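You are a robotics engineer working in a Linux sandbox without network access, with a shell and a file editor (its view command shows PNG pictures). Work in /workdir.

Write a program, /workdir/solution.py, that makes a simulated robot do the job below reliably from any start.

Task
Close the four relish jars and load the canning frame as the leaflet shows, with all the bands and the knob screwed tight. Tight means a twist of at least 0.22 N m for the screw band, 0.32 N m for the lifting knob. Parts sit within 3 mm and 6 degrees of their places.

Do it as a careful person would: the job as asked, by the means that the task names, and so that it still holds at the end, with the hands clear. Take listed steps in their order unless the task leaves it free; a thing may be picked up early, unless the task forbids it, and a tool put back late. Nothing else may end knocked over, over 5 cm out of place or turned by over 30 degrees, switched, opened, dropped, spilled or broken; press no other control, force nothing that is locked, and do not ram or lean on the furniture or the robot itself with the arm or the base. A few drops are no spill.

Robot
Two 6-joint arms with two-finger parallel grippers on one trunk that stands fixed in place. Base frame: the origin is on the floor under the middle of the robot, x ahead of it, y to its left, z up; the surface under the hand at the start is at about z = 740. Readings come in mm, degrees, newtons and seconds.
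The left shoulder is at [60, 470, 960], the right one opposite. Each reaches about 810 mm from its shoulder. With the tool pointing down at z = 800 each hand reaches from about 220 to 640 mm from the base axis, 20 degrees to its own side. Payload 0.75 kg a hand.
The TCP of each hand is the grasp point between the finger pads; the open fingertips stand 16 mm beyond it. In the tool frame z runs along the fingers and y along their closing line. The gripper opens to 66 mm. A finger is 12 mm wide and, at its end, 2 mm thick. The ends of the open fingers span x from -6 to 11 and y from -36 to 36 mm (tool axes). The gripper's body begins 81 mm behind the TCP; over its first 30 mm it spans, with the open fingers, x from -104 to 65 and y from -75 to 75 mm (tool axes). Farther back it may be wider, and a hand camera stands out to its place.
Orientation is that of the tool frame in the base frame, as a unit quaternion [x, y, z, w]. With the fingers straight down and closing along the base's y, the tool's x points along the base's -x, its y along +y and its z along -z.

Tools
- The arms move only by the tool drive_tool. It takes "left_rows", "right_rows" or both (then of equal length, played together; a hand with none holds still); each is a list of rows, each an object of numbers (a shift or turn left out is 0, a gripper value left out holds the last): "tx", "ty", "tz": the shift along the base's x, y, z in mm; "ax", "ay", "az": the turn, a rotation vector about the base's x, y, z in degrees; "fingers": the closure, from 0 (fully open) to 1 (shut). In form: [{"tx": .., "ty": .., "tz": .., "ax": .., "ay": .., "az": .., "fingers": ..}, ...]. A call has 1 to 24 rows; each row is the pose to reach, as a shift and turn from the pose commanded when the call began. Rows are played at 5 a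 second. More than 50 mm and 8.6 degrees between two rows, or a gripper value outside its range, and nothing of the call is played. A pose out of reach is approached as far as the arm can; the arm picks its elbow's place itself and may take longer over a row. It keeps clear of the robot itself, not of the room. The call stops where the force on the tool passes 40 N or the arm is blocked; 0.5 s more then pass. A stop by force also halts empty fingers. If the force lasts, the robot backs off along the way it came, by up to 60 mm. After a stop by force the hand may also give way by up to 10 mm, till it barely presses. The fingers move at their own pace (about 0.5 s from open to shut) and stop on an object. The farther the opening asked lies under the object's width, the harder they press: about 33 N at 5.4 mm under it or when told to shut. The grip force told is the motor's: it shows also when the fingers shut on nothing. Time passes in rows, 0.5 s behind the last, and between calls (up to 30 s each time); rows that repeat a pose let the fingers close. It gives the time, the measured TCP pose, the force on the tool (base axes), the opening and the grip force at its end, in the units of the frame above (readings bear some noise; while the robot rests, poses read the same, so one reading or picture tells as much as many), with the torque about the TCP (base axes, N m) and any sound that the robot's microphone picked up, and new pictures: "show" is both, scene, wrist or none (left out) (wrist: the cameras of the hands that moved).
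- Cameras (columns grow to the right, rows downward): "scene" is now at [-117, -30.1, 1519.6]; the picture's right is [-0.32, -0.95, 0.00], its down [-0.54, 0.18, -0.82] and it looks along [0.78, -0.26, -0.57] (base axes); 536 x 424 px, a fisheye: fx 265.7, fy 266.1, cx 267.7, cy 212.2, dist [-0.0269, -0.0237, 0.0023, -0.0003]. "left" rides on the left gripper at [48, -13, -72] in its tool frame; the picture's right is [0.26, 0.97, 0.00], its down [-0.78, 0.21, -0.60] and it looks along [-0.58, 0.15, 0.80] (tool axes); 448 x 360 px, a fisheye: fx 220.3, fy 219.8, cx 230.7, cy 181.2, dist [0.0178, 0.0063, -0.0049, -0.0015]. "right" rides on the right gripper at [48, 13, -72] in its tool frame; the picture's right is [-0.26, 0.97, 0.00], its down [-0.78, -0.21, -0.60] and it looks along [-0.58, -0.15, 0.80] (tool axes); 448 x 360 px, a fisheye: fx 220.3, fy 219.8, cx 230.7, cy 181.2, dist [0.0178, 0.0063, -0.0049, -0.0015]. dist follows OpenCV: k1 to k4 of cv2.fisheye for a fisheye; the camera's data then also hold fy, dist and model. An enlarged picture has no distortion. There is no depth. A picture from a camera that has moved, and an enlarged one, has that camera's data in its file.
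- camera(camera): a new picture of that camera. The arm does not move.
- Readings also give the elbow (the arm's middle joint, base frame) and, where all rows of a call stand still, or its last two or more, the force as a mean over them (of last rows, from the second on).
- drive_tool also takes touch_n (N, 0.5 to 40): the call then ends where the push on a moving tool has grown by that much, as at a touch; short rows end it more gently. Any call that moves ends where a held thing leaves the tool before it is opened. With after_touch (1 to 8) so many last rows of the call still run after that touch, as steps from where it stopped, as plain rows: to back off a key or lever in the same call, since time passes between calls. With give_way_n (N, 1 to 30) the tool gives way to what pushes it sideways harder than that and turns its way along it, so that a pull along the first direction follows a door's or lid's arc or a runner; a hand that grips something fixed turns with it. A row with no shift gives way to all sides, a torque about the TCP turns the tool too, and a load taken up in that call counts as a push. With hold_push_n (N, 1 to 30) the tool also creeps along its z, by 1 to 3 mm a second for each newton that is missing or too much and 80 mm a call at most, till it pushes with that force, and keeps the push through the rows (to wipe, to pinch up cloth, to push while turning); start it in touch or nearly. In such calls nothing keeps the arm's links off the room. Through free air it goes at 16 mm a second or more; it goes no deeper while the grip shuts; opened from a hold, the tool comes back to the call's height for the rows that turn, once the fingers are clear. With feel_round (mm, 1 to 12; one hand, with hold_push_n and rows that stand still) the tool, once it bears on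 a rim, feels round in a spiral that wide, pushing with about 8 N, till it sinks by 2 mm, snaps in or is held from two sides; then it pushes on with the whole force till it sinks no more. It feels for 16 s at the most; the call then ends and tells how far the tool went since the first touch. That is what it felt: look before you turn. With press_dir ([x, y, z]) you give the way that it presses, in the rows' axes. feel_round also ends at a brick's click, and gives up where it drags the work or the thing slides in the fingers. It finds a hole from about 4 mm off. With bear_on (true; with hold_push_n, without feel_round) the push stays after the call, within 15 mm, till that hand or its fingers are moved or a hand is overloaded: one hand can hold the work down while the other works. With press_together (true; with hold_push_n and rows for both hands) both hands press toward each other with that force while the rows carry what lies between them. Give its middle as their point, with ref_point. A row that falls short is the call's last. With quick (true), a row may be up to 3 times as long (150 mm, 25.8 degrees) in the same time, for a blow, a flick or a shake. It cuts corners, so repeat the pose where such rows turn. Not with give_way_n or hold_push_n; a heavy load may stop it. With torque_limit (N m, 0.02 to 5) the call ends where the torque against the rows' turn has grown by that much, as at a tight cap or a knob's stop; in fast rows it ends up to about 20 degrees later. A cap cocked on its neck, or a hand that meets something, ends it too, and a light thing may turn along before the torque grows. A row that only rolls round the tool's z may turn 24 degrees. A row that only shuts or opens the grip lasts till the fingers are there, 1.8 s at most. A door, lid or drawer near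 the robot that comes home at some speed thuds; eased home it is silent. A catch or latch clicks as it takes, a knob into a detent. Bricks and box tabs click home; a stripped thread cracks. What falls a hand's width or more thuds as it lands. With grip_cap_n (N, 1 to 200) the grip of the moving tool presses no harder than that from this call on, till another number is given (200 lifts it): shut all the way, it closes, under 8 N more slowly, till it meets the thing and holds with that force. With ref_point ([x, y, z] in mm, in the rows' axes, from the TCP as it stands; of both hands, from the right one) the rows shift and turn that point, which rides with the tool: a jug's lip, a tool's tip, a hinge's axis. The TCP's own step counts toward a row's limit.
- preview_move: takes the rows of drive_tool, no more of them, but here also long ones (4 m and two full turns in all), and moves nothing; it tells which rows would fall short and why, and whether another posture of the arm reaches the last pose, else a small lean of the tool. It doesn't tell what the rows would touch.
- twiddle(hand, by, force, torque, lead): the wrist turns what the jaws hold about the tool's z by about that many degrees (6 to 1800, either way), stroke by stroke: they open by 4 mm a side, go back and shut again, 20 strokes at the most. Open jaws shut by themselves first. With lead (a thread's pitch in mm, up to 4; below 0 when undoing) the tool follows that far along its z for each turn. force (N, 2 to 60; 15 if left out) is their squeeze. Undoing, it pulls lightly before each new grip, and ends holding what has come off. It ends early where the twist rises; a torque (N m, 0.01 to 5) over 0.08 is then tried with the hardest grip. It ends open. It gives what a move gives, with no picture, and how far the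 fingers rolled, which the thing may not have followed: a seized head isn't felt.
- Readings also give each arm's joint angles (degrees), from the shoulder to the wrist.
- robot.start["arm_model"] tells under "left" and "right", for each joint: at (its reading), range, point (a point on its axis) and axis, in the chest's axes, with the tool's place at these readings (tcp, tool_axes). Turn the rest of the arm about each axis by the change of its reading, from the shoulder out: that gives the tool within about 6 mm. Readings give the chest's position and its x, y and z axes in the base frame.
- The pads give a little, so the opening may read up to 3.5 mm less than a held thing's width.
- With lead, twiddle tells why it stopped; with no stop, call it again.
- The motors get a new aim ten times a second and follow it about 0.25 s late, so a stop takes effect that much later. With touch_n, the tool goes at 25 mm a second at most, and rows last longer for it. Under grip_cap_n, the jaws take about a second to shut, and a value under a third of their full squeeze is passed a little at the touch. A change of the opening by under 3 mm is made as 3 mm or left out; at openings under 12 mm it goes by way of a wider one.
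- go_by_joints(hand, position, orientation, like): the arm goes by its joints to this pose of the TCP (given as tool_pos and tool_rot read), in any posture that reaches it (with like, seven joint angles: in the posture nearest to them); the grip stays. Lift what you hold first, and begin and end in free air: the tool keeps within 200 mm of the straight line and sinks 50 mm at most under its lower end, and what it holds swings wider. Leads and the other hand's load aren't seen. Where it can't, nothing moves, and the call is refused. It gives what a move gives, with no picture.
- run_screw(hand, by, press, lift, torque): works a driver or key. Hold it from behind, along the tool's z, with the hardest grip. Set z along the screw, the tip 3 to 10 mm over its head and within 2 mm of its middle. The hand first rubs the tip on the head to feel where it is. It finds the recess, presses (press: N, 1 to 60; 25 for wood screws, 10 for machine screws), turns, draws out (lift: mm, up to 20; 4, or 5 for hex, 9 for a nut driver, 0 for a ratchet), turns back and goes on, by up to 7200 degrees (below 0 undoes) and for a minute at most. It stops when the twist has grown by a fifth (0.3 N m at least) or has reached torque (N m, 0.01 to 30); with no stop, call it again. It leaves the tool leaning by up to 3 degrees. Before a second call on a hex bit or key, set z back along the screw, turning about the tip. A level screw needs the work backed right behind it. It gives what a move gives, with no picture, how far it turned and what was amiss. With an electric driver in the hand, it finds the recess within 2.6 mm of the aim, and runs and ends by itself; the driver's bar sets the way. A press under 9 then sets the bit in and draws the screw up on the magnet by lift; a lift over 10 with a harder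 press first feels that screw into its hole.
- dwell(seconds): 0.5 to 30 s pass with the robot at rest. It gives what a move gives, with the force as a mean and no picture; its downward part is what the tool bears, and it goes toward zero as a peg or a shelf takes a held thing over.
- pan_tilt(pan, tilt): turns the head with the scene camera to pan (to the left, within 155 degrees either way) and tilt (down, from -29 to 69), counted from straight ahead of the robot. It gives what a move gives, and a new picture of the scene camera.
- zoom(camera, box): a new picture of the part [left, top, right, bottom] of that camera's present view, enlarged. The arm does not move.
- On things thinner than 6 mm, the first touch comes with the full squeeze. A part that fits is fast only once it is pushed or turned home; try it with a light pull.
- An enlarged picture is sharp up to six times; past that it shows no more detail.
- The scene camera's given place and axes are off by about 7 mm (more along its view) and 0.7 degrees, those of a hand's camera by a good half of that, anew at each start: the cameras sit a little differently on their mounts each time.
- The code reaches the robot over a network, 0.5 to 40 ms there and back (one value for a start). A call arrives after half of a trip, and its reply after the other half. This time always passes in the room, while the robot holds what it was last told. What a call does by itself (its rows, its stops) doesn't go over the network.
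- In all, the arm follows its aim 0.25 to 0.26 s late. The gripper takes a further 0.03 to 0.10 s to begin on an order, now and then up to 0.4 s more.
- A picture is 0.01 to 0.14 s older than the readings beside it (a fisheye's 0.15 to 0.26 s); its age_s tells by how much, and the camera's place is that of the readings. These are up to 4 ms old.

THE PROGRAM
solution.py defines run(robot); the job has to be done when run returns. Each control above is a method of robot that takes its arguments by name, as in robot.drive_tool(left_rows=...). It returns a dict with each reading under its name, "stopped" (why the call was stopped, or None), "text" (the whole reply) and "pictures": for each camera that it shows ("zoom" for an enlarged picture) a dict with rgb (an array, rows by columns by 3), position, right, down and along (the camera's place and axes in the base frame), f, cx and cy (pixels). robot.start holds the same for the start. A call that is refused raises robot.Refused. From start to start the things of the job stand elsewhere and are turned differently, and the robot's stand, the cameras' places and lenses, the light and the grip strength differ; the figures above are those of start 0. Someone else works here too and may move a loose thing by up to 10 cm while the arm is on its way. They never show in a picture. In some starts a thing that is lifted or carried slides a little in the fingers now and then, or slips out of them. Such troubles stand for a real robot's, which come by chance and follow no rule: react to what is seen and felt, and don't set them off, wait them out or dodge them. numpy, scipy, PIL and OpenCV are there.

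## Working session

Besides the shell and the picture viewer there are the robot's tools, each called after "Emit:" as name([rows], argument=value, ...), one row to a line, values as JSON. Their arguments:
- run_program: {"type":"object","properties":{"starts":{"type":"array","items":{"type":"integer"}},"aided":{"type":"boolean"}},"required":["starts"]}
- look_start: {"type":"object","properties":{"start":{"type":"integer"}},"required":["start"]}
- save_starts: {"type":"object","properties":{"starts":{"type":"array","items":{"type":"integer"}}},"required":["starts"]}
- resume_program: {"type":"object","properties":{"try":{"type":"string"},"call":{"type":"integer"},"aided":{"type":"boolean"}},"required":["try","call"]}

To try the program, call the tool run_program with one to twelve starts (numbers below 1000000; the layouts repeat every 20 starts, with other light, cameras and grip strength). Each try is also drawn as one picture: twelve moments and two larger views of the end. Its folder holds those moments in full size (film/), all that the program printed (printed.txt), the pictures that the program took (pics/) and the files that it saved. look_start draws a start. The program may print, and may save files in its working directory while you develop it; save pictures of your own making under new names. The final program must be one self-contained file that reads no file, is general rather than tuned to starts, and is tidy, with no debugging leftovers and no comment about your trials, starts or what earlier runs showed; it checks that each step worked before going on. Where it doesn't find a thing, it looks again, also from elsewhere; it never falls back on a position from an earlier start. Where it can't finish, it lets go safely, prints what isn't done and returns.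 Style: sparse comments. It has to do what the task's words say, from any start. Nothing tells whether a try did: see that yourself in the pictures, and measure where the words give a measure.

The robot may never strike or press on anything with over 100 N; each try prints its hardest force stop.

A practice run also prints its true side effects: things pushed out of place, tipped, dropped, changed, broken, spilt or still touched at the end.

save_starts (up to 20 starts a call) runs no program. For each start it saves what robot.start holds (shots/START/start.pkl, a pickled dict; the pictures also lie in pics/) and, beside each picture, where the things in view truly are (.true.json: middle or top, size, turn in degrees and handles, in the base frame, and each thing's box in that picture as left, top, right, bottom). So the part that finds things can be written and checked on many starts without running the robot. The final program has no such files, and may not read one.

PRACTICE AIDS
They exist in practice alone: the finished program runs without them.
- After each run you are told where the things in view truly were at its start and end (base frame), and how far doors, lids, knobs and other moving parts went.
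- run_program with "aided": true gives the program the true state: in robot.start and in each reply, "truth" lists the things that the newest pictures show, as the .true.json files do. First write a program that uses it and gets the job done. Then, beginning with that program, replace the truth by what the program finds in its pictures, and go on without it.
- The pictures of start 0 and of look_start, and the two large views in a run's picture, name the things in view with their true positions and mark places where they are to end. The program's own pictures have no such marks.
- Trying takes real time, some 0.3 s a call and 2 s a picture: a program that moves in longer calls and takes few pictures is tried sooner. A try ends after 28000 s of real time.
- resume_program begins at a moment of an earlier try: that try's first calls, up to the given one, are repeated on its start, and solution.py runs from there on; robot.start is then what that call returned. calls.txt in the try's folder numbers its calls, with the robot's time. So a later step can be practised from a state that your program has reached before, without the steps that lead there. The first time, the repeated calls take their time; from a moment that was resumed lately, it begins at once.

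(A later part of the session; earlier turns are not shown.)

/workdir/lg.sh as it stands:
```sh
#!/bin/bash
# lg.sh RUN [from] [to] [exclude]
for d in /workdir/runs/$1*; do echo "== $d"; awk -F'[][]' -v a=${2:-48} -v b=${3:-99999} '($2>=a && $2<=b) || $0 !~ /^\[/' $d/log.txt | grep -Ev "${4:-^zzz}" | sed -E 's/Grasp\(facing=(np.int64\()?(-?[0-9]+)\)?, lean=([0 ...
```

```bash
cd /workdir && cat src/f_handle.py
```

```text
# ---------------------------------------------------------------- taking, carrying and setting down

class Hold(NamedTuple):
    height: float
    depth: float
    opening: float
    gap: float


# Where the pads meet a part, how far along the fingers that is, and the opening before and after.
HOLDS = {"base": Hold(102, 10, 34, 7), "plate": Hold(39, 11, 40, 19), "jar": Hold(49, 11, 66, 55),
         "ring": Hold(2, 14.5, 22, 3.5), "lid": Hold(10, 13, 58, 45.5), "band": Hold(12, 10, 65, 52),
         "cross": Hold(11, 10, 40, 21), "knob": Hold(16, 11, 50, 35)}
FACINGS = np.arange(-180, 180, 15)
LEANS = (0, 10, 15, 20, 25, 30, 35, 40, 45, 50)
CRUISE = TABLE + 148


class Grasp(NamedTuple):
    facing: float
    lean: float = 0.0
    roll: float = 0.0
    side: float = 0.0

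    def pose(self, part):
        """Rings are taken by their wall, on this side; parts that get screwed, on the wrist's axis."""
        hold, R = HOLDS[part.kind], pointing(self.facing, self.lean, self.roll)
        point, x = apply(part.pose, (0, 0, hold.height)), 3.0
        if part.kind == "ring":
            point = point + 21.6 * self.side * unit(np.cross(part.pose[:3, 2], R[:, 0] * (1, 1, 0)))
            x -= np.clip(18 * R[2, 0], -5, 5)
        elif part.kind in ("band", "knob") and not self.lean:
            x = 0.0
        return frame(point - R @ (x, 0, hold.depth), R)


def grasps(part, lean):
    """The ways to take a part at a lean, in sets that hold it alike."""
    sets = [[Grasp(facing, lean, roll, side) for facing in FACINGS]
            for roll in ((0, 180) if lean else (0,)) for side in ((1, -1) if part.kind == "ring" else (0,))]
    return [[g] for alike in sets for g in alike] if part.kind in ("plate", "cross") else sets


def placings(grip, point, yaw=None):
    """The tool's poses with the held part standing at a point."""
    return [standing(*point, turn) @ inv(grip) for turn in (FACINGS if yaw is None else yaw + np.arange(0, 360, 90))]


class Handler(Bench):
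    def room(self, T, points, enough=10.0):
        """How clear of everything these points on the tool stay on their way down to a pose."""
        P, others = apply(T, points), [p for p in self.parts if all(p is not arm.held for arm in self.arms)]
        if P[:, 2].min() < TABLE - 2:
            return 0.0
        return min(clearance(P + height * UP, others, enough) for height in (0, 12, 35))

    def aloft(self, arm, T, points):
        """The pose over this one at which the points pass over everything on the table."""
        return arm.drawn_in(up(T, max(0, CRUISE - apply(T, points)[:, 2].min())))

    def passable(self, arm, path, points, margin=3):
        return arm.passes(path) and all(clearance(apply(T, points), self.of("rails"), 20) > margin for T in path)

    def best(self, arm, poses, points, extra=None):
        """The cost and the index of the pose that is easiest to reach and has room."""
        costs = np.array([arm.strain(T) for T in poses]) + (0 if extra is None else extra)
        best = np.inf, None
        for k in np.argsort(costs):
            if costs[k] >= best[0]:
                break
            if self.passable(arm, [arm.drawn_in(up(poses[k], 60)), self.aloft(arm, poses[k], points)], points, 8):
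                room = self.room(poses[k], points)
                if room > 1.5 and costs[k] + 10 / room - 1 < best[0]:
                    best = costs[k] + 10 / room - 1, k
        return best

    def free_spots(self, part, steepest):
        """Places from which the left hand gets on better with a part, each with its cost, the cheapest first."""
        low, high = self.top
        spots = lattice((*low + 60, TABLE), (*high - 60, TABLE), 18)
        reach = np.linalg.norm((spots - self.left.shoulder)[:, :2], axis=1)
        lean = np.maximum(reach - 558, 0) / 4
        costs = np.linalg.norm(spots - part.at, axis=1) / 150 + (lean / 15) ** 2 + 4 * (lean > steepest)
        costs[(reach < 330) | (reach > np.clip(norm((part.at - self.left.shoulder)[:2]) - 30, 558, 650))] = np.inf
        disc = np.vstack([circle(r, z, n=r)[0] for r in (8, 20, 32, 44) for z in (5, 20)])
        others, found = [p for p in self.parts if p is not part], []
        for k in np.argsort(costs)[:np.isfinite(costs).sum()]:
            if all(norm(spots[k] - other) > 24 for _, other in found) and clearance(disc + spots[k], others, 3) > 2:
                found.append((costs[k], spots[k]))
        return found

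    def staging(self, arm, part, grip, spots):
        """The cost and the tool's pose for setting a part down on one of the spots."""
        points = np.vstack([hand_points(HOLDS[part.kind].opening), apply(grip, BULKS[part.kind].points)])
        parts, self.parts = self.parts, [p for p in self.parts if p is not part]
        low, high = self.top
        on_top = lambda P: np.all((P[:, :2] > low + 10) & (P[:, :2] < high - 10))
        best = np.inf, None
        for price, spot in spots:
            if price < best[0] and norm((spot - arm.shoulder)[:2]) < 590 + 200 * norm(grip[2, :2]):
                poses = [T for T in placings(grip, spot) if on_top(apply(T @ grip, BULKS[part.kind].points))]
                cost, k = self.best(arm, poses, points)
                if cost + price < best[0]:
                    best = cost + price, poses[k]
        self.parts = parts
        return best

    def plan(self, part, arms, steepest, then):
        """The cheapest arm and grasp, where then(arm, grip) prices what is to follow."""
        points, best = hand_points(HOLDS[part.kind].opening), (np.inf, None, None)
        for lean in (lean for lean in LEANS if lean <= steepest):
            price = (lean / 15) ** 2
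            for arm in arms:
                for alike in grasps(part, lean) if price < best[0] else ():
                    cost, k = self.best(arm, [g.pose(part) for g in alike], points)
                    if cost + price < best[0]:
                        cost += price + then(arm, inv(alike[k].pose(part)) @ upright(part.pose, part.at[2]))
                        if cost < best[0]:
                            best = cost, arm, alike[k]
        return best[1:]

    def travel(self, arm, T, opening=None):
        """Goes up, across and down to a pose."""
        self.use(arm)
        points = arm.points(max(arm.gap, opening or 0))
        start, end = self.aloft(arm, arm.pose, points), self.aloft(arm, T, points)
        middle = (start[:3, 3] + end[:3, 3]) / 2
        routes = [[], [up(start, 70), up(end, 70)]]
        routes += [[frame(middle + (-back, 0, rise), X[:3, :3])] for back in (0, 70) for rise in (0, 70)
                   for X in (start, end)]
        for stops in routes + [[self.ready(arm)]] * (arm.held is None or arm.held.kind != "jar"):
            stops = [start, *stops, end]
            across = [X for a, b in zip(stops, stops[1:]) for X in arm.path(a, b, 25 if arm.held else 40)]
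            if self.passable(arm, across, points):
                break
        else:
            raise Trouble(f"the {arm.side} arm has no way there")
        way = across + arm.path(end, T, 22)
        if start[2, 3] > arm.pose[2, 3] + 2:
            way = arm.path(arm.pose, up(arm.pose, start[2, 3] - arm.pose[2, 3]), 18) + way
        arm.follow(way, fingers=None if opening is None else 1 - opening / 66)

    def retire(self, arm):
        if not arm.parked:
            self.travel(arm, self.ready(arm))

    def park(self, arm):
        if self.parts and not arm.parked and norm(arm.pose[:3, 3] - self.ready(arm)[:3, 3]) > 30:
            self.retire(arm)
        super().park(arm)

    def close_on(self, arm, part, grasp, sight):
        """Brings the fingers round a part, guided by two looks, and shuts them."""
        hold = HOLDS[part.kind]
        self.travel(arm, up(grasp.pose(part), 62), hold.opening)
        sight(16)
        arm.move(up(grasp.pose(part), 22), 12)
        sight(0)
        if self.room(grasp.pose(part), hand_points(hold.opening)) < .5:
            raise Trouble(f"there is no room for the fingers at the {part.kind}")
        point = apply(grasp.pose(part), arm.tip)
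        arm.settle(point + 22 * UP, 1.0, 6)
        arm.lower(point, 3, 3)
        note("at grasp", part.kind, grasp, arm.at - point, arm.force)
        if arm.at[2] > point[2] + 3:
            raise Trouble(f"the fingers met something above the {part.kind}")
        grip = inv(arm.pose) @ part.pose
        arm.set_fingers(0, 4)
        if abs(arm.gap - hold.gap) > 2.6:
            arm.set_fingers(hold.opening)
            raise Trouble(f"the fingers missed the {part.kind}")
        grip[1, 3] -= apply(grip, (0, 0, hold.height))[1] - 21.6 * np.sign(grip[1, 3]) * (part.kind == "ring")
        return grip

    def take(self, arm, part, grasp):
        arm.grip = self.close_on(arm, part, grasp, lambda half: self.look(arm, part, half, 3 + half / 4))
        arm.held, part.on, part.level = part, None, TABLE
        arm.move(up(arm.pose, 28), 8)
        self.check_grip(arm)

    def release(self, arm, opening=None):
        part = arm.held
        part.pose = arm.pose @ arm.grip
        arm.set_fingers(opening or HOLDS[part.kind].opening)
        arm.held = None

    def set_down(self, arm, steepest=0):
        """Stands the held part on a free spot."""
        part, grip = arm.held, arm.grip
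        part.pose = arm.pose @ grip
        if part.kind == "ring":
            grip = inv(arm.pose) @ upright(part.pose, apply(part.pose, BULKS["ring"].points)[:, 2].min())
        _, T = self.staging(arm, part, grip, self.free_spots(part, steepest))
        if T is None:
            raise Trouble(f"there is no free spot for the {part.kind}")
        self.travel(arm, up(T, 16))
        point = apply(T, arm.tip)
        arm.lower(point - 7 * UP, 3, 2.5)
        note("set down", part.kind, arm.at - point, arm.force)
        if arm.at[2] > point[2] + 8:
            raise Trouble("something lies on the free spot")
        arm.bear(1)
        self.release(arm)
        part.pose = upright(part.pose, TABLE)
        arm.move(up(arm.pose, 30), 10)

    def fetch(self, part, seat, yaw=None, steepest=0):
        """Gets a part into the left hand so that it can be placed; if need be by way of free spots."""
        points = hand_points(HOLDS[part.kind].opening)
        for _ in range(4):
            arm, grasp = self.plan(part, [self.left], steepest,
                                   lambda arm, grip: self.best(arm, placings(grip, seat, yaw), points)[0])
            direct = arm is not None
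            if not direct:
                spots = self.free_spots(part, steepest)
                arm, grasp = self.plan(part, self.arms, 50, lambda arm, grip: self.staging(arm, part, grip, spots)[0])
            if arm is None:
                raise Trouble(f"the {part.kind} is out of reach")
            note("fetch", part.kind, part.at, arm.side, direct, grasp)
            self.take(arm, part, grasp)
            if direct and tilt_of(part.pose) < 5:
                return
            self.set_down(arm, steepest)
        raise Trouble(f"the {part.kind} could not be taken level")

    def drag_plan(self, gain):
        """Arm, grasp and the shifts by which the frame gets nearer to where the left hand works best."""
        base = self.one("base")
        others = [p for p in self.parts if p not in self.stack(base)]
        outline = apply(base.pose, np.vstack([P for z in (4, 12) for P, _ in square(86, z)]))
        sweep = circle(192, TABLE + 175)[0]
        low, high = self.top

        def cost(spot):
            reach = norm((spot - self.left.shoulder)[:2])
            cramped = max(0, -clearance(sweep + spot * (1, 1, 0), self.of("rails"), 1))
            return max(0, reach - 475) + 3 * max(0, 430 - reach) + cramped + .15 * max(0, 330 - spot[1])

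        def leg(a, b):
            return [a + (b - a) * t for t in np.linspace(1, 0, int(norm(b - a) / 12) + 2)]

        shifts = square_grid(270, 10)
        corners = outline[:, :2].min(0), outline[:, :2].max(0)
        shifts = shifts[np.all((corners[0] + shifts[:, :2] > low + 15) & (corners[1] + shifts[:, :2] < high - 15), 1)]
        costs = np.array([cost(base.at + s) + .05 * norm(s) for s in shifts])
        margin = min(9, clearance(outline, others, 10) - 1)
        points = hand_points(HOLDS["base"].opening)
        for k in np.argsort(costs):
            if costs[k] > cost(base.at) - gain:
                break
            if clearance(outline + shifts[k], others, 13) < 12:
                continue
            for via in np.array([(0, 0, 0), (30, 0, 0), (60, 0, 0), (60, 60, 0)]):
                way = leg(via, shifts[k]) + leg(0 * via, via)
                if all(clearance(outline + s, others, 13) > margin for s in way):
                    break
            else:
                continue
            for lean in LEANS + (55,):
                for arm in self.arms:
                    alike = [g for each in grasps(base, lean) for g in each]
                    poses = [g.pose(base) for g in alike]
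                    extra = [max(arm.strain(frame(s) @ T) for s in (shifts[k], (via + shifts[k]) / 2, via)) for T in poses]
                    _, n = self.best(arm, poses, points, extra)
                    if n is not None and all(clearance(apply(frame(s) @ poses[n], points), others, 6) > 5 for s in way):
                        return arm, alike[n], [via, shifts[k]][not via.any():]
        return None

    def look_at_frame(self, arm, half):
        base = self.one("base")
        self.look(arm, self.stack(base)[:2][-1], half, 3 + half / 4, base)

    def drag(self, gain=35):
        """Slides the frame by its post."""
        plan, base = self.drag_plan(gain), self.one("base")
        if plan is None:
            return False
        arm, grasp, shifts = plan
        note("drag", base.at, shifts[-1], arm.side, grasp, shifts)
        origin = base.at
        self.close_on(arm, base, grasp, lambda half: self.look_at_frame(arm, half))
        start, held = arm.at, frame((origin - base.at) * (1, 1, 0)) @ arm.pose
        try:
            for shift in shifts:
                arm.move(frame(shift) @ held, 5)
                note("dragged", arm.at - apply(frame(shift) @ held, arm.tip), arm.force)
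                arm.settle(apply(frame(shift) @ held, arm.tip), 4, 6, 4)
                note("dragged", arm.at - apply(frame(shift) @ held, arm.tip), arm.force)
        finally:
            self.shift(base, frame((arm.at - start) * (1, 1, 0)))
        arm.relax()
        arm.set_fingers(HOLDS["base"].opening)
        arm.move(up(arm.pose, 50), 15)
        self.look_at_frame(arm, 16)
        return True
```

```bash
cd /workdir && cat src/g_job.py dev/devlib.py
```

```text
# ---------------------------------------------------------------- the steps of the leaflet

ORDER = ("plate", "jar", "ring", "lid", "band", "cross", "knob")
LEVELS = {"plate": 6, "jar": 6, "ring": 78, "lid": 76, "band": 71.5, "cross": 90.5, "knob": 108.5}
PECKS = [np.zeros(3)] + [r * heading(a) for r, n in ((1, 6), (2, 10)) for a in np.arange(n) * 360 / n]
STROKE = 160


class Job(Handler):
    def seat(self, kind, on, aside=(0, 0)):
        """Where the underside of a part belongs."""
        return apply(on.pose, (*aside, TABLE + LEVELS[kind] - on.level))

    def bare_jar(self, kind):
        return next(jar for jar in self.of("jar") if all(p.on is not jar for p in self.of(kind)))

    def next_part(self, kind):
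        if not self.loose(kind):
            self.search_by_hand(kind)
        if not self.loose(kind):
            raise Trouble(f"a {kind} is missing")
        return min(self.loose(kind), key=lambda p: norm(p.at - self.one("base").at))

    def attach(self, part, on):
        part.on, part.level = on, TABLE + LEVELS[part.kind]
        part.pose = upright(part.pose, part.level)

    def bring(self, seat, entry, sight, yaw=None, R=None):
        """Holds the part just over its seat, having seen both from aside and from there."""
        arm = self.left
        free = R is None
        if free:
            poses = placings(arm.grip, seat() + 5 * UP, yaw and yaw())
            _, k = self.best(arm, poses, hand_points(HOLDS[arm.held.kind].opening))
            if k is None:
                raise Trouble(f"the {arm.held.kind} can't be placed as it is held")
            R = poses[k][:3, :3]

        def pose(height):
            turn = yaw_of(frame(R=R) @ arm.grip)
            turn += wrap(yaw() - turn, 90) if yaw else 0
            if free:
                return standing(*seat() + height * UP, turn) @ inv(arm.grip)
            return frame(seat() + height * UP - R @ arm.grip[:3, 3], R)

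        high = max(entry + 28, CRUISE - 15 - seat()[2])
        aside = frame(-28 * R[:, 0] * (1, 1, 0)) @ pose(high)
        self.travel(arm, aside if self.passable(arm, [aside], arm.points(), 8) else pose(high))
        sight(14, 5)
        arm.follow(arm.path(arm.pose, pose(high), 15) + arm.path(pose(high), pose(entry + 13), 12))
        sight(0, 1)
        arm.move(pose(entry + 9), 5)
        return apply(pose(0), arm.tip)

    def insert(self, point, entry, spacing, bite=4.0):
        """Lowers the held part till it is in by so much; where it meets a rim, it tries next to it."""
        arm = self.left
        for peck in PECKS:
            aim = point + spacing * peck
            arm.settle(aim + (entry + 6) * UP, .35 * spacing, 4.5, 5)
            arm.lower(aim + (entry - bite - 1) * UP, 2.5, 2.5)
            note("peck", arm.held.kind, spacing * peck[:2], arm.at - point, arm.force)
            if arm.at[2] < point[2] + entry - bite:
                return aim
            arm.move(up(arm.pose, 11), 6)
        raise Trouble(f"the {arm.held.kind} does not go in")

    def push_home(self, point, turn=0.0):
        arm = self.left
        for attempt in range(6):
            arm.lower(point - 5 * UP, 3, 3)
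            note("home", arm.held.kind, arm.at - point, arm.force)
            if arm.at[2] < point[2] + 3.5:
                return arm.bear(1)
            arm.bear(7)
            arm.wiggle(3 + attempt, turn * (1 + attempt / 2))
        raise Trouble(f"the {arm.held.kind} does not go down")

    def leave(self, on, height=45):
        arm, part = self.left, self.left.held
        self.release(arm)
        self.attach(part, on)
        arm.move(up(arm.pose, height), 10)

    def hover(self, point, opening, facings=FACINGS, extra=None, x=3.0):
        """The easiest upright pose with the fingertips round a point."""
        poses = [frame(point - pointing(f) @ (x, 0, 16), pointing(f)) for f in facings]
        _, k = self.best(self.left, poses, hand_points(opening)[hand_points(opening)[:, 2] < 0], extra)
        if k is None:
            raise Trouble("the frame is out of the left hand's reach")
        return poses[k]

    def misfit(self, part, point=None, radius=None):
        """Looks how a part sits on its support: how far off its seat it is, and its axis."""
        arm, on = self.left, part.on
        point = part.at + .6 * part.shape.height * UP if point is None else point
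        view = arm.hide_fingers(arm.picture(point, radius or 1.5 * part.shape.radius + 10), arm.gap)
        before = part.pose
        part.pose = frame(seek(view, part, self.parts, 7)[0]) @ part.pose
        beneath = Part(on.kind, on.pose)
        others = [p for p in self.parts if p is not on]
        outlines, _ = fit([view], {part: (part.pose, (3, 3, 3, 7, 7, 5)), beneath: (on.pose, (2, 2, .7, .2, .2, 2))},
                          others, (10, 8, 6, 4, 3, 3, 2, 2))
        note("misfit", part, before, outlines, [view], None)
        if agreement(outlines, part) < .4:
            part.pose = before
            raise Trouble(f"the {part.kind} is not on the {on.kind}")
        off = part.at - beneath.at - (part.level - on.level) * UP
        note("sits", part.kind, off, part.pose[:2, 2] * 57.3, beneath.at - on.at)
        return off, part.pose[:3, 2]

    def place_plate(self):
        self.drag(25)
        arm, base, plate = self.left, self.one("base"), self.next_part("plate")
        seat, yaw = lambda: self.seat("plate", base), lambda: yaw_of(base.pose)
        self.fetch(plate, seat(), yaw(), 50)
        point = self.bring(seat, 84, lambda half, aside: self.look(arm, base, half, aside), yaw)
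        self.push_home(self.insert(point, 84, 2.8, 8), 2.5)
        self.leave(base, 90)

    def check_plate(self, plate):
        self.look_at_frame(self.left, 0)
        off, axis = self.misfit(plate)
        return True

    def place_jar(self):
        arm, plate = self.left, self.one("plate")
        self.drag(40)
        holes = [h for h in PITCH * np.array([(1, 1), (1, -1), (-1, 1), (-1, -1)])
                 if all(norm(jar.at - self.seat("jar", plate, h)) > 20 for jar in self.of("jar"))]
        hole = min(holes, key=lambda h: norm(self.seat("jar", plate, h) - arm.shoulder))
        self.next_part("jar")
        jar = min(self.loose("jar"), key=lambda p: norm(p.at[:2] - (self.top[0, 0] + 150, plate.at[1] + 100)))
        seat = lambda: self.seat("jar", plate, hole)
        self.fetch(jar, seat(), None, 0 if norm((seat() - arm.shoulder)[:2]) < 570 else 35)
        point = self.bring(seat, 24, lambda half, aside: self.look(arm, plate, half, aside, plate.on))
        self.push_home(self.insert(point, 24, 2.0, 7))
        self.leave(plate, 60)

    def check_jar(self, jar):
        off, axis = self.misfit(jar, radius=75)
        return True

    def sight_jar(self, jar, part=None):
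        return lambda half, aside: self.look(self.left, part or jar, half, aside, jar, jar.at + 78 * UP, 48)

    def place_ring(self):
        """Hooks the ring's far side over the jar's lip and lets the near side down."""
        while self.drag(12):
            pass
        arm, jar = self.left, self.bare_jar("ring")
        seat = lambda: self.seat("ring", jar)
        self.fetch(self.next_part("ring"), seat() + 10 * UP)
        side = np.sign(arm.grip[1, 3])
        poses = [T @ frame(R=rot((10 * side, 0, 0))) for T in placings(frame(arm.grip[:3, 3]) @ frame(R=pointing(0)), seat() + 8 * UP)]
        _, k = self.best(arm, poses, hand_points(14))
        if k is None:
            raise Trouble("the frame is out of the left hand's reach")
        R = poses[k][:3, :3]
        far = side * unit(R[:, 1] * (1, 1, 0))
        point = self.bring(lambda: seat() + 2 * far + 3.3 * UP, 6, self.sight_jar(jar), R=R)
        arm.settle(point + 12 * UP, .4, 4)
        arm.lower(point, 2, 2.5)
        note("ring down", arm.at - point, arm.force)
        arm.nudge(arm.steps_for(0, point - 3.5 * far - arm.at), 2)
        ring = arm.held
        self.release(arm, 14)
        self.attach(ring, jar)
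        ring.pose = frame(seat())
        arm.move(up(arm.pose, 25), 8)

    def view_from_above(self, part):
        T = self.hover(part.at + (part.shape.height + 30) * UP, 60)
        self.move_near(frame(-20 * T[:3, 0]) @ T, 66)

    def move_near(self, T, opening):
        """Goes to a pose over the frame; directly if that is close by and clear."""
        arm = self.left
        path = arm.path(arm.pose, T, 12)
        if not arm.parked and norm(T[:3, 3] - arm.pose[:3, 3]) < 70 and arm.passes(path) and all(
                clearance(apply(X, hand_points(w)), self.parts, 4) > 3 for X in path for w in (round(arm.gap), opening)):
            arm.follow(path, fingers=1 - opening / 66)
        else:
            self.travel(arm, T, opening)

    def touch(self, point, opening, facings=FACINGS, extra=None, x=3.0):
        """Sets the fingertips down on something at about this point; tells how much higher that is."""
        arm = self.left
        self.move_near(up(self.hover(point, opening, facings, extra, x), 14), opening)
        point = point - x * arm.pose[:3, 0]
        arm.settle(point + 12 * UP, .5, 4)
        arm.lower(point - 5 * UP, 2, 2.2)
        note("touch", arm.at - point, arm.force)
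        return arm.at[2] - point[2]

    def check_ring(self, ring):
        arm, jar = self.left, ring.on
        for attempt in range(6):
            self.view_from_above(ring)
            self.sight_jar(jar)(6, 3)
            off, axis = self.misfit(ring)
            ring.pose = frame(self.seat("ring", jar))
            if norm(off[:2]) < 1.0 and off[2] < 1.3 and norm(axis[:2]) < .04:
                return True
            across = off if norm(off[:2]) > 1.0 else axis
            askew = np.abs(wrap(FACINGS + 90 - bearing(across), 180)) / 6
            if across is off:
                point = jar.at + 69 * UP
                self.move_near(up(self.hover(point, 57, FACINGS, askew), 20), 57)
                point = point - 3 * arm.pose[:3, 0]
                arm.settle(point + 18 * UP, .5, 4)
                if arm.lower(point, 2.5, 2.2):
                    arm.set_fingers(44, 4)
                    arm.set_fingers(57)
                note("squeeze", arm.at - point)
            else:
                self.touch(jar.at + 76 * UP, 42, FACINGS, askew)
            arm.move(up(arm.pose, 22), 8)
        return False

    def place_lid(self):
        arm, jar = self.left, self.bare_jar("lid")
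        seat = lambda: self.seat("lid", jar)
        self.fetch(self.next_part("lid"), seat() + 4 * UP, None, 25)
        point = self.bring(seat, 6, self.sight_jar(jar))
        arm.settle(point + 10 * UP, .35, 2.5)
        arm.lower(point, 2.5, 2.5)
        note("lid down", arm.at - point, arm.force)
        arm.bear(1)
        self.leave(jar, 20)

    def check_lid(self, lid):
        for attempt in range(3):
            self.view_from_above(lid)
            off, axis = self.misfit(lid)
            height = self.touch(lid.at * (1, 1, 0) + (lid.level + 12) * UP, 24)
            self.left.move(up(self.left.pose, 20), 8)
            lid.pose = upright(lid.pose, lid.level)
            return True

    def grip_to_turn(self, part):
        """Takes a band or the knob where it sits, with the wrist wound back."""
        arm, hold = self.left, HOLDS[part.kind]
        T = Grasp(bearing(part.at - arm.shoulder), 0, -STROKE).pose(part)
        self.move_near(up(T, 26), hold.opening - 3)
        z = part.level
        self.look(arm, part, 0, 2, part.on if part.kind == "band" else part)
        point = apply(Grasp(0).pose(part), arm.tip)
        arm.settle(point + 22 * UP, .5, 5)
        arm.lower(point, 3, 3)
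        arm.set_fingers(0, 4)
        note("regrip", part.kind, arm.at - point, arm.gap, part.at[2] - z)
        if abs(arm.gap - hold.gap) > 2.6:
            raise Trouble(f"the fingers missed the {part.kind}")

    def stroke(self, part, press, limit):
        """Turns what the fingers hold as far as the wrist goes, or till the twist passes a limit."""
        arm, twist = self.left, 0.0
        arm.bear(press)
        top = arm.at[2]
        for _ in range(4):
            arm.load(press * UP, .6, STROKE / 2)
            twist = arm.moment[2]
            note("turn", part.kind, arm.at - part.at, arm.force, twist)
            if twist > limit:
                break
        sunk = top - arm.at[2]
        return twist, sunk

    def let_go(self, part):
        arm = self.left
        arm.bear(0)
        arm.set_fingers(HOLDS[part.kind].opening - 3)
        arm.move(up(arm.pose, 24), 8)

    def place_band(self):
        arm, jar = self.left, self.bare_jar("band")
        lid = next(p for p in self.of("lid") if p.on is jar)
        seat = lambda: self.seat("band", jar)
        self.fetch(self.next_part("band"), seat() + 6 * UP, None, 25)
        point = self.insert(self.bring(seat, 16.5, self.sight_jar(jar, lid)), 16.5, 1.4)
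        arm.lower(point, 2.5, 2.5)
        note("band down", arm.at - point, arm.force)
        arm.bear(7)
        arm.wiggle(4, 0)
        note("band wiggled", arm.at - point, arm.force)
        arm.bear(1)
        self.leave(jar, 24)

    def twist_band(self, band, side):
        """Turns the band by fingertips pressed on its top, so hard that the jar holds still in the frame."""
        arm, best, last = self.left, 0.0, 0.0
        facing = bearing(band.at - arm.shoulder) + 20
        self.view_from_above(band)
        self.look(arm, band, 0, 2, band.on)
        height = self.touch(band.at * (1, 1, 0) + (band.level + 19) * UP, 45, [facing], x=1.5)
        start = arm.at
        for k in range(18):
            arm.load(33 * UP + 7 * side * arm.pose[:3, 1] * (k > 1), .6, 3.5 * (k > 3))
            best, last = max(best, (last + arm.moment[2]) / 2), arm.moment[2]
            note("twist", arm.at - start, arm.force, arm.moment)
            if best > .3 or norm(arm.at - start) > 8:
                break
        arm.bear(1)
        arm.move(up(arm.pose, 20), 8)
        return best

    def check_band(self, band):
        best = 0.0
        for attempt in range(6):
            if best < .15:
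                self.grip_to_turn(band)
                self.stroke(band, 12, .2)
                self.let_go(band)
            best = max(best, self.twist_band(band, (-1) ** attempt))
            note("tight", best)
            if best > .3 - .01 * attempt:
                return True
        return False

    def place_cross(self):
        arm, base, cross = self.left, self.one("base"), self.next_part("cross")
        seat, yaw = lambda: self.seat("cross", base), lambda: yaw_of(base.pose) + 45
        self.fetch(cross, seat(), yaw(), 30)
        point = self.bring(seat, 27.5, self.sight_post, yaw)
        self.push_home(self.insert(point, 27.5, 2.8, 8))
        self.leave(base, 50)

    def sight_post(self, half, aside):
        base = self.one("base")
        self.look_at_frame(self.left, half)
        self.look(self.left, base, 0, 2, None, base.at + 108 * UP, 35)

    def check_cross(self, cross):
        off, axis = self.misfit(cross)
        note("cross yaw", wrap(yaw_of(cross.pose) - yaw_of(cross.on.pose) - 45, 90))
        return True

    def place_knob(self):
        arm, base = self.left, self.one("base")
        seat = lambda: self.seat("knob", base)
        self.fetch(self.next_part("knob"), seat() + 10 * UP)
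        R = pointing(bearing(base.at - arm.shoulder), 0, -STROKE)
        point = self.bring(seat, 9.5, self.sight_post, R=R)
        arm.settle(point + 14 * UP, .3, 2.5)
        note("checkpoint", "knob")
        arm.lower(point, 2, 2.5)
        note("knob down", arm.at - point, arm.force)
        knob, arm.held = arm.held, None
        self.attach(knob, base)
        knob.pose = frame(point * (1, 1, 0) + arm.pose[2, 3] * UP - arm.grip[2, 3] * UP)
        knob.level = knob.at[2]
        self.stroke(knob, 8, .2)
        self.let_go(knob)

    def check_knob(self, knob):
        for attempt in range(12):
            self.grip_to_turn(knob)
            twist, sunk = self.stroke(knob, 6, .36)
            knob.level -= sunk
            self.let_go(knob)
            if twist > .36:
                return True
        return False

    def recover(self):
        """Frees the hands, and looks at the table afresh."""
        for arm in self.arms:
            if not arm.parked:
                arm.relax()
                if arm.held and abs(arm.gap - HOLDS[arm.held.kind].gap) < 2.6:
                    self.set_down(arm)
                elif arm.squeeze > 5:
                    arm.held = None
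                    arm.set_fingers(min(66, arm.gap + 12))
                arm.held = None
        self.survey()

    def begin(self):
        for arm in self.arms:
            self.park(arm)
        self.head.face_table(50)
        self.calibrate(self.survey())
        self.survey()

    def advance(self, kind):
        part = next((p for p in self.of(kind) if p.on and not p.done), None)
        if part is None:
            getattr(self, f"place_{kind}")()
        elif getattr(self, f"check_{kind}")(part):
            part.done = True
            note("checkpoint", kind + str(sum(p.done for p in self.of(kind))))
        else:
            raise Trouble(f"a {kind} does not sit as it should")

    def work(self):
        for kind in ORDER:
            setbacks, upset = 0, False
            while sum(p.done for p in self.of(kind)) < self.COUNTS[kind]:
                try:
                    if upset:
                        self.recover()
                    upset = False
                    self.advance(kind)
                except Trouble as trouble:
                    note("trouble", trouble)
                    setbacks, upset = setbacks + 1, True
                    if setbacks > 8:
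                        raise
        self.survey()


import pickle, os, time, base64, traceback, copy
np.set_printoptions(precision=1,suppress=True,linewidth=200)
KIND={'canning frame base':'base','jar spacer plate':'plate','corn relish jar':'jar','sealing ring':'ring','jar lid':'lid','hold-down cross':'cross','screw band':'band','lifting knob':'knob'}
class Spy:
    def __init__(s,r): s.r=r; s.n=0; s.start=r.start; s.Refused=r.Refused; s.last=r.start; s.truth=r.start.get('truth'); s.clock=0
    def __getattr__(s,name):
        f=getattr(s.r,name)
        def g(**k):
            rep=f(**k); s.n+=1; s.last=rep; s.clock=rep.get('clock',s.clock)
            if rep.get('truth'): s.truth=rep['truth']
            if rep.get('stopped') or rep.get('sound'): log('STOP',rep.get('stopped'),rep.get('sound'))
            return rep
        return g
G={'troubles':0,'max':3,'stop':None}
class Halt(Exception): pass
def log(*a):
    with open('log.txt','a') as f: print(f'[{G["spy"].n}]',*[round(x,2) if isinstance(x,float) else x for x in a],file=f)
def tr(kind,at):
    c=[t for t in G['spy'].truth or [] if KIND.get(t['name'])==kind]
    return min(c,key=lambda t:norm(t['centre'][:2]-at[:2])) if c else None
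def err(p):
    t=tr(p.kind,p.at)
    if not t or norm(t['centre'][:2]-p.at[:2])>130: return ''
    return f"err {apply(p.pose,(0,0,p.shape.height/2))-t['centre']} tilt {tilt_of(p.pose):.0f}/{t['tilt']}"+(f" yaw {wrap(yaw_of(p.pose)-t['yaw']-45*(p.kind=='cross'),90):.1f}" if p.kind in SQUARE else '')
def draw(view,outlines,name):
    im=np.clip(view.rgb*110,0,255).astype(np.uint8)[...,::-1].copy()
    im[view.clear==0]=im[view.clear==0]//4*3+np.uint8([30,0,30])
    for o in outlines:
        if not len(o) or o.view is not view: continue
        P,uv,n,g=o.project(); _,_,off,cl=o.measure(4)
        for p,f,c in zip(uv,off,cl):
            cv2.circle(im,(int(p[0]*16),int(p[1]*16)),14,(0,255,0) if abs(f)<1.5 and c>.3 else (255,0,255),-1,cv2.LINE_AA,4)
    cv2.putText(im,f'{G["spy"].n} {name}',(4,14),0,.5,(0,255,255),1)
    os.makedirs('dbg',exist_ok=True); cv2.imwrite(f'dbg/{G["spy"].n:04d}_{name}.jpg',im,[cv2.IMWRITE_JPEG_QUALITY,88])
def note(tag,*a):
    if tag in('measure','grip','misfit'):
        part,before,O,views,hb=a
        if len(views)>1 or views[0].q is None: return
        draw(views[0],O,f'{tag}_{part.kind}'); h=views[0].owner.held
        log(tag,part.kind,f'{agreement(O,part):.2f}',offset(part.pose,before)[[0,1,2,5]],err(part),*(['| held',f'{agreement(O,h):.2f}',offset(h.pose,hb)[:3],err(h)] if h and hb is not None else []),*([inv(views[0].owner.pose)[:3]@part.pose[:,3]] if tag=='grip' else []))
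    elif tag=='checkpoint':
        checkpoint(G['job'],a[0])
        if a[0]==G['stop']: raise Halt()
    elif tag=='trouble':
        log('TROUBLE',a[0],[f'{f.name}' for f in traceback.extract_tb(a[0].__traceback__)][2:]); G['troubles']+=1; print(G['spy'].n,'trouble',a[0])
        if G['troubles']>=G['max']: raise Halt()
    else: log(tag,*a)
def checkpoint(b,tag):
    def plain(o): return {k:v for k,v in o.__dict__.items() if k not in('lens','held','robot','shape','on')}
    ix=lambda p: b.parts.index(p) if p in b.parts else None
    d=dict(arms=[plain(a) for a in b.arms],held=[ix(a.held) for a in b.arms],head=plain(b.head),job={k:v for k,v in b.__dict__.items() if k not in('robot','left','right','arms','head','parts')},
           parts=[plain(p) for p in b.parts],on=[ix(p.on) for p in b.parts],n=b.robot.n,lens=[{**o.lens.__dict__,'rgb':None,'clear':None} for o in (b.left,b.right,b.head)])
    os.makedirs('ck',exist_ok=True); pickle.dump(d,open(f'ck/{tag}.pkl','wb')); log('CHECKPOINT',tag,f'clock {b.robot.clock} real {time.time()-G["t0"]:.0f}'); G['last']=tag
def restore(robot,d):
    b=Job.__new__(Job); b.robot=robot; robot.n=d['n']; b.__dict__.update(d['job'])
    def new(c,x): o=c.__new__(c); o.__dict__.update(x); return o
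    b.left,b.right=b.arms=tuple(new(Arm,x) for x in d['arms']); b.head=new(Head,d['head']); b.parts=[new(Part,{**Part(x['kind'],None).__dict__,**x}) for x in d['parts']]
    for p,k in zip(b.parts,d['on']): p.on=None if k is None else b.parts[k]
    for o,l in zip((b.left,b.right,b.head),d['lens']): o.robot=robot; o.lens=new(View,l)
    for a,h in zip(b.arms,d['held']): a.held=None if h is None else b.parts[h]
    return b
_call=Arm.call
def traced(s,name,**k):
    rep=_call(s,name,**k); st=[f.name for f in traceback.extract_stack()[:-1]]; st=st[st.index('run')+1:] if 'run' in st else st
    G['pending']=(s,dict(n=s.robot.n,side=s.side,stack=st,clock=rep['clock'],q=s.q,raw=np.array(rep[s.side+'_joint angles'])[s.JOINTS],reading=s.reading,command=s.command,pose=s.pose,at=s.at,force=s.force,moment=s.moment,gap=s.gap,squeeze=s.squeeze,sense=s.sense,held=s.held and s.held.kind,sag=s.sag(s.pose),text=rep['text'][:200] if rep['stopped'] or 'out of reach' in rep['text'] else ''))
    return rep
_drive=Arm.drive
def drive(s,*a,**k):
    try: return _drive(s,*a,**k)
    finally:
        if G.get('pending'):
            d=G.pop('pending')[1]; d['qc']=s.q_command
            with open('trace.pkl','ab') as f: pickle.dump(d,f)
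            if d['text']: log('TEXT',d['text'])
Arm.call,Arm.drive=traced,drive
BLOB=None
def go(job): job.work()
def run(robot):
    robot=G['spy']=Spy(robot); G['t0']=time.time()
    job=G['job']=restore(robot,pickle.loads(base64.b64decode(BLOB))) if BLOB else Job(robot)
    try:
        if not BLOB:
            job.begin()
            for p in job.parts: log(p.kind,p.at,err(p))
            note('checkpoint','begun')
        go(job)
    except Halt: pass
    except Exception: log(traceback.format_exc()); print(traceback.format_exc()[-300:])
    print('last',G.get('last'),'real',round(time.time()-G['t0'])); checkpoint(job,'end')
```

```bash
cd /workdir && cat ed.py tr.py dbg.py; ./lg.sh 046_start11 20 60 | cut -c1-170 | head -50; sed -n 40,56p runs/046_start11/calls.txt | cut -c1-260
```

```text
import glob
def sub(f,a,b,n=1):
    f=glob.glob(f'/workdir/src/{f}_*.py')[0] if len(f)==1 else f
    s=open(f).read(); assert a in s,(f,a); open(f,'w').write(s.replace(a,b,n))
def between(f,a,b,new):
    f=glob.glob(f'/workdir/src/{f}_*.py')[0] if len(f)==1 else f
    s=open(f).read(); i=s.index(a); j=s.index(b,i+1) if b else len(s); open(f,'w').write(s[:i]+new+s[j:])
import sys,glob,pickle,numpy as np
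np.set_printoptions(precision=1,suppress=True,linewidth=220,sign=' ',floatmode='fixed')
def load(run):
    run=sorted(glob.glob('/workdir/runs/*'))[-1] if run=='-' else glob.glob(f'/workdir/runs/{run}*')[0]
    f=open(run+'/trace.pkl','rb'); T=[]
    try:
        while True: T.append(pickle.load(f))
    except EOFError: return T
if __name__=='__main__':
    a,b=int(sys.argv[2]),int(sys.argv[3])
    for d in load(sys.argv[1]):
        if a<=d['n']<=b:
            st=[s for s in d['stack'] if s not in('drive','call','nudge','follow','<lambda>')]
            print(d['n'],st[-1][:7].ljust(7),d['at'],'F',d['force'],'lag',(d['qc']-d['q']+d['sag']),f"Mz {d['moment'][2]:.2f} gap {d['gap']:.0f}")
import sys,glob,cv2,numpy as np
run=sys.argv[1] if sys.argv[1]!='-' else sorted(glob.glob('/workdir/runs/*'))[-1]
if not run.startswith('/'): run=glob.glob(f'/workdir/runs/{run}*')[0]
fs=sorted(glob.glob(run+'/dbg/*.jpg')); sel=sys.argv[2] if len(sys.argv)>2 else 'True'
fs=[f for f in fs if eval(sel,dict(n=int(f.split('/')[-1][:4]),t=f.split('/')[-1][5:-4]))]
c=int(sys.argv[3]) if len(sys.argv)>3 else 4; S=int(sys.argv[4]) if len(sys.argv)>4 else 400
fs=fs[:24]; M=np.zeros((S*((len(fs)+c-1)//c),S*min(c,len(fs)),3),np.uint8)
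for k,f in enumerate(fs):
    i=cv2.imread(f); s=S/max(i.shape[:2]); i=cv2.resize(i,None,fx=s,fy=s,interpolation=cv2.INTER_AREA if s<1 else cv2.INTER_CUBIC)[:S,:S]
    M[k//c*S:k//c*S+i.shape[0],k%c*S:k%c*S+i.shape[1]]=i
cv2.imwrite('/workdir/tmp/a.png',M)
== /workdir/runs/046_start11
[24] fingers [-2.9 -2.2 4.7] [0.47, 0.86, 0.45]
[24] align right 0.92 [-12.3 2.9 0.8 2.4 1.7 0.8]
[24] align right 0.93 [7.8 0.6 3.8 0.3 1.2 0.5]
[24] align right 0.86 [-2.6 -2.4 -0.9 -0.1 -0.2 0.4]
[24] align right 0.89 [-0.6 -7. -1. 0.7 0.1 -0.2]
[24] align right 0.9 [0.3 1.7 1.6 -0.4 0.8 0.2]
[24] align right 0.48 [-1. -2.5 2.8 0.1 -0.5 -0.4]
[43] fingers [3.1 3.2 -2.2] [0.27, 0.47, 0.6]
[43] align left 0.74 [-12.2 -2. 0.3 -1.7 1.7 2.2]
[43] align left 0.87 [3.2 1.9 2.1 -1.1 0.5 -0.3]
[43] align left 0.85 [-7.8 3.3 -0.4 0.3 0.2 -1.2]
[43] align left 0.09 [-1.5 0.1 -3.5 -0.4 -1.3 -0.3]
[43] align left 0.89 [-0.9 2.4 1.1 -1. -0.7 0.5]
[43] align left 0.51 [0.8 -0.9 -0.4 0.3 0. 0.1]
[43] calibrated [0.8 0.4 0.6 0.1 0.3 0.1]
[48] stock [1, 4, 4, 1, 4, 1, 4, 1]
[48] rails [321.8 51.9 740. ] 
[48] base [495.2 -31.6 740. ] err [-1.8 1.4 0. ] yaw -0.2
[48] jar [346.5 324.2 740. ] err [-2.5 4.2 -0.5]
[48] jar [510.5 391.4 740. ] err [-1.5 4.4 -0.5]
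[48] jar [369.2 412.1 740. ] err [-2.8 5.1 -0.5]
[48] jar [598.7 365.8 740. ] err [-0.3 4.8 -0.5]
[48] band [499.2 -361.7 740. ] 
[48] band [407.9 -328.2 740. ] err [98.9 55.8 0.5]
[48] band [402.5 -448.8 740. ] err [93.5 -64.8 0.5]
[48] band [305.6 -386.3 740. ] err [-3.4 -2.3 0.5]
[48] knob [417.7 -197.7 740. ] 
[48] ring [322.1 3.5 747.4] err [-2.9 1.5 -0.6]
[48] ring [299.1 -79.7 745.5] err [-3.4 1.2 0.4] tilt 15/14
[48] ring [302.9 81.2 746.1] err [-2.7 2.2 0. ] tilt 17/17
[48] ring [343. 194. 743.2] err [-2.9 3.3 -0.8] tilt 11/11
[48] plate [487.3 208.7 740. ] err [-1.7 3.7 0. ] yaw -0.0
[48] lid [304.3 -166.5 740. ] err [-3.7 -0.5 0. ]
[48] lid [347.7 -258. 740. ] err [-3.3 -1. 0. ]
[48] lid [537.8 -454.6 740. ] err [-2.2 -2.6 0. ]
[48] lid [322.1 -514.9 740. ] err [-3.9 -3.9 0. ]
[48] cross [529.4 -231. 740. ] err [-0.6 -1. -0. ] yaw 0.2
[48] CHECKPOINT begun clock 101.3 real 135
[48] drag [495.2 -31.6 740. ] [-50. 50. 0.] right G(45,15,0,0) [array([-50., 50., 0.])]
[51] m base 0.00 [0. -0. -0. 0.] err [-1.8 1.3 -0. ] yaw -0.2
[51] TROUBLE the base is not where it was ['place_plate', 'drag', 'close_on', '<lambda>', 'look_at_frame', 'look']
[51] CHECKPOINT end clock 107.8 real 139
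40 81.7 s camera
41 81.7 s zoom
42 87.1 s drive_tool
43 87.8 s drive_tool
44 101.3 s go_by_joints
45 101.3 s zoom
46 101.4 s zoom
47 101.4 s zoom
48 101.5 s zoom
49 104.8 s go_by_joints
50 107.8 s drive_tool
51 107.9 s zoom
```

```bash
cd /workdir && python tr.py 046_start11 30 60; cat dev/mock.py
```

```text
32 move    [ 607.5  311.7  908.7] F [-7.1  1.3 -1.5] lag [-0.3  1.7 -1.5  0.4  0.6 -0.5] Mz 0.00 gap 66
34 move    [ 502.1  125.7  909.2] F [-4.5  3.9 -1.1] lag [ 0.2  1.3 -0.6  0.1  0.1 -0.3] Mz 0.01 gap 66
37 move    [ 449.7  375.1  935.3] F [ 4.8 -1.4  0.3] lag [ 0.1 -1.2  0.6  0.0  0.1  0.1] Mz 0.05 gap 66
39 move    [ 492.1  221.0  933.7] F [-5.8  3.3 -1.9] lag [ 0.3  1.4 -0.8 -0.0  0.4 -0.4] Mz 0.01 gap 66
43 move    [  419.6   379.7  1006.4] F [ 4.9 -1.4  0.6] lag [-0.2 -0.9  0.5  0.2  0.0 -0.2] Mz -0.03 gap 66
50 travel  [498.7 -28.4 900.7] F [-7.4 -7.6 -1.5] lag [ 0.1  0.9  0.5 -0.0 -0.4 -0.3] Mz -0.02 gap 34
import os,glob,json,pickle,sys,time,traceback
for f in sorted(glob.glob('src/[a-g]_*.py')): exec(open(f).read())
exec(open('dev/util.py').read())
V=len(sys.argv)==2
L=[]
def note(tag,*a):
    if V and tag in('fetch','drag','trouble'): print(tag,*a)
    if tag=='fetch': L.append(f"{a[0][0]}{'' if a[3] else a[2][0].upper()}{a[4].lean:.0f}")
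    if tag=='drag': L.append(f"DRAG{a[2][0]}{a[3].lean:.0f}>{norm((a[0]+a[1])[:2]-(60,470)):.0f}")
    if tag=='trouble' and 'no way' in str(a[0]):
        tb=a[0].__traceback__
        while tb.tb_next: tb=tb.tb_next
        v=tb.tb_frame.f_locals; arm=v['arm']
        L.append(str([(k,X[:3,3].round(),arm.angles(X)[0][3:].round(),round(arm.angles(X)[1]),round(clearance(apply(X,v['points']),v['self'].of('rails'),9))) for k,X in(('from',arm.pose),('start',v['start']),('end',v['end']),('T',v['T']))]).replace('array','')+str([f.name for f in traceback.extract_tb(a[0].__traceback__)][2:]))
    if tag=='trouble': L.append(f'!!{a[0]}'); raise SystemError
class MArm(Arm):
    def follow(s,path,rest=1,fingers=None):
        if fingers is not None: s.gap=66*(1-fingers)
        for T in path:
            if s.strain(T,1)==np.inf: L.append(f'?reach{s.angles(T)[0][3:].round()},{s.angles(T)[1]:.0f}'); break
        for T in path[:-3]:
            if s.job.dragging: break
            O=[p for p in s.job.parts if p is not s.held and not(s.held and s.held.kind in('plate','cross','knob') and p.kind=='base') and not (s.held and s.held.kind=='jar' and p.kind in('plate',))]
            c=[(clearance(apply(T,s.points()),[p],5),p.kind) for p in O]
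            if min(c)[0]<-.5: L.append(f'?hit:{min(c)[1]}{min(c)[0]:.0f}:{traceback.extract_stack()[-2].name}/{traceback.extract_stack()[-3].name}'); break
        s.pose=path[-1]
    def jump(s,T): s.pose=T
    def settle(s,p,*a): s.pose=frame(p-s.at)@s.pose
    def lower(s,p,*a):
        p=p.copy(); n=traceback.extract_stack()[-2].name; p[2]+={'set_down':7,'push_home':5,'touch':5}.get(n,0); s.settle(p); return True
    def bear(s,*a): pass
    wiggle=relax=nudge=load=bear
    def steps_for(s,*a): return 0
    def set_fingers(s,o,*a):
        s.gap=o or HOLDS[s.job.kind].gap; s.job.dragging=(o==0 and s.job.kind=='base')
class MJob(Job):
    dragging=False
    def look(s,*a,**k): pass
    def check_grip(s,arm): arm.held.pose=arm.pose@arm.grip
    def close_on(s,arm,part,*a): s.kind=part.kind; return super().close_on(arm,part,*a)
    def grip_to_turn(s,part): s.kind=part.kind; super().grip_to_turn(part)
    def misfit(s,part,**k): return np.zeros(3),UP
    def survey(s): 
        for a in s.arms: s.park(a)
    def stroke(s,*a):
        s.left.pose=s.left.pose@frame(R=rot((0,0,2*STROKE)))
        for t in range(0,360,30):
            c=clearance(apply(s.left.pose@frame(R=rot((0,0,t))),hand_points(53)),s.of('rails'),5)
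            if c<4: L.append(f'?sweep{c:.0f}'); break
        return .5,0
    def twist_band(s,band,side): super().twist_band(band,side); return .4
class R: pass
for n in map(int,sys.argv[1:]):
    r=R(); r.start=pickle.load(open(f'shots/{n}/start.pkl','rb'))
    T=[]
    for f in glob.glob(f'shots/{n}/pics/*.true.json'):
        d=json.load(open(f)); d=d if isinstance(d,list) else d.get('things',d)
        for p in truth_parts([t for t in d if t['name'] in KIND]):
            if all(norm(p.at-q.at)>2 for q in T): T.append(p)
    j=MJob(r); j.left,j.right=j.arms=tuple(MArm(r,s) for s in('left','right'))
    for a in j.arms: a.job=j; a.parked=True
    m=np.mean([p.at for p in T if p.kind=='ring'],0); c=[p.at for p in T if p.kind=='cross'][0]
    rails=Part('rails',standing(round((m[0]-425)/50)*50+425,m[1]-8)); j.parts=[rails]+T
    rng=np.random.default_rng(n)
    for p in T:
        if p.kind=='ring' and p.tilt>3: p.pose=nudged(up(p.pose,5),np.r_[0,0,0,0,p.tilt*np.sign(p.at[0]-rails.at[0]),0])
    for k,cnt in j.COUNTS.items():
        while len(j.of(k))<cnt:
            p=Part(k,standing(*(rails.at[:2]+rng.uniform((-25,-560),(300,-200)))))
            if clearance(apply(p.pose,BULKS[k].points),j.parts)>22 and norm(p.at[:2]-(60,-470))<705: j.parts.append(p)
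    L.clear(); t=time.time()
    a=topview(j,str(n))
    try:
        if not os.environ.get('DRY'): j.work()
    except SystemError: pass
    print(n,rails.at[:2].round(),f'{time.time()-t:.0f}s',' '.join(L),j.one('base').at[:2].round(),flush=True)
    cv2.imwrite(f'tmp/lay{n}a.png',a); cv2.imwrite(f'tmp/lay{n}b.png',topview(j,str(n)))
```

```bash
cd /workdir && ls runs/046_start11/ runs/046_start11/pics | tail -22; ls runs/046_start11/dbg | tail -3; python - <<'E'
import cv2,glob,numpy as np
fs=sorted(glob.glob('/workdir/runs/046_start11/pics/*.png'))[-1:]+sorted(glob.glob('/workdir/runs/046_start11/dbg/*.jpg'))[-1:]+sorted(glob.glob('/workdir/runs/046_start11/film/*'))[-1:]
print(fs)
ims=[cv2.imread(f) for f in fs]
ims=[cv2.resize(i,None,fx=450/i.shape[0],fy=450/i.shape[0]) for i in ims]
cv2.imwrite('/workdir/tmp/a.png',np.hstack(ims))
E
```

```text
040_left.json
040_left.png
043_left.json
043_left.png
044_zoom.json
044_zoom.png
046_left.json
046_left.png
049_left.json
049_left.png
050_zoom.json
050_zoom.png
056_zoom.json
056_zoom.png
057_zoom.json
057_zoom.png
058_zoom.json
058_zoom.png
059_zoom.json
059_zoom.png
063_zoom.json
063_zoom.png
0051_measure_base.jpg
['/workdir/runs/046_start11/pics/063_zoom.png', '/workdir/runs/046_start11/dbg/0051_measure_base.jpg', '/workdir/runs/046_start11/film/11_108s.png']
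```

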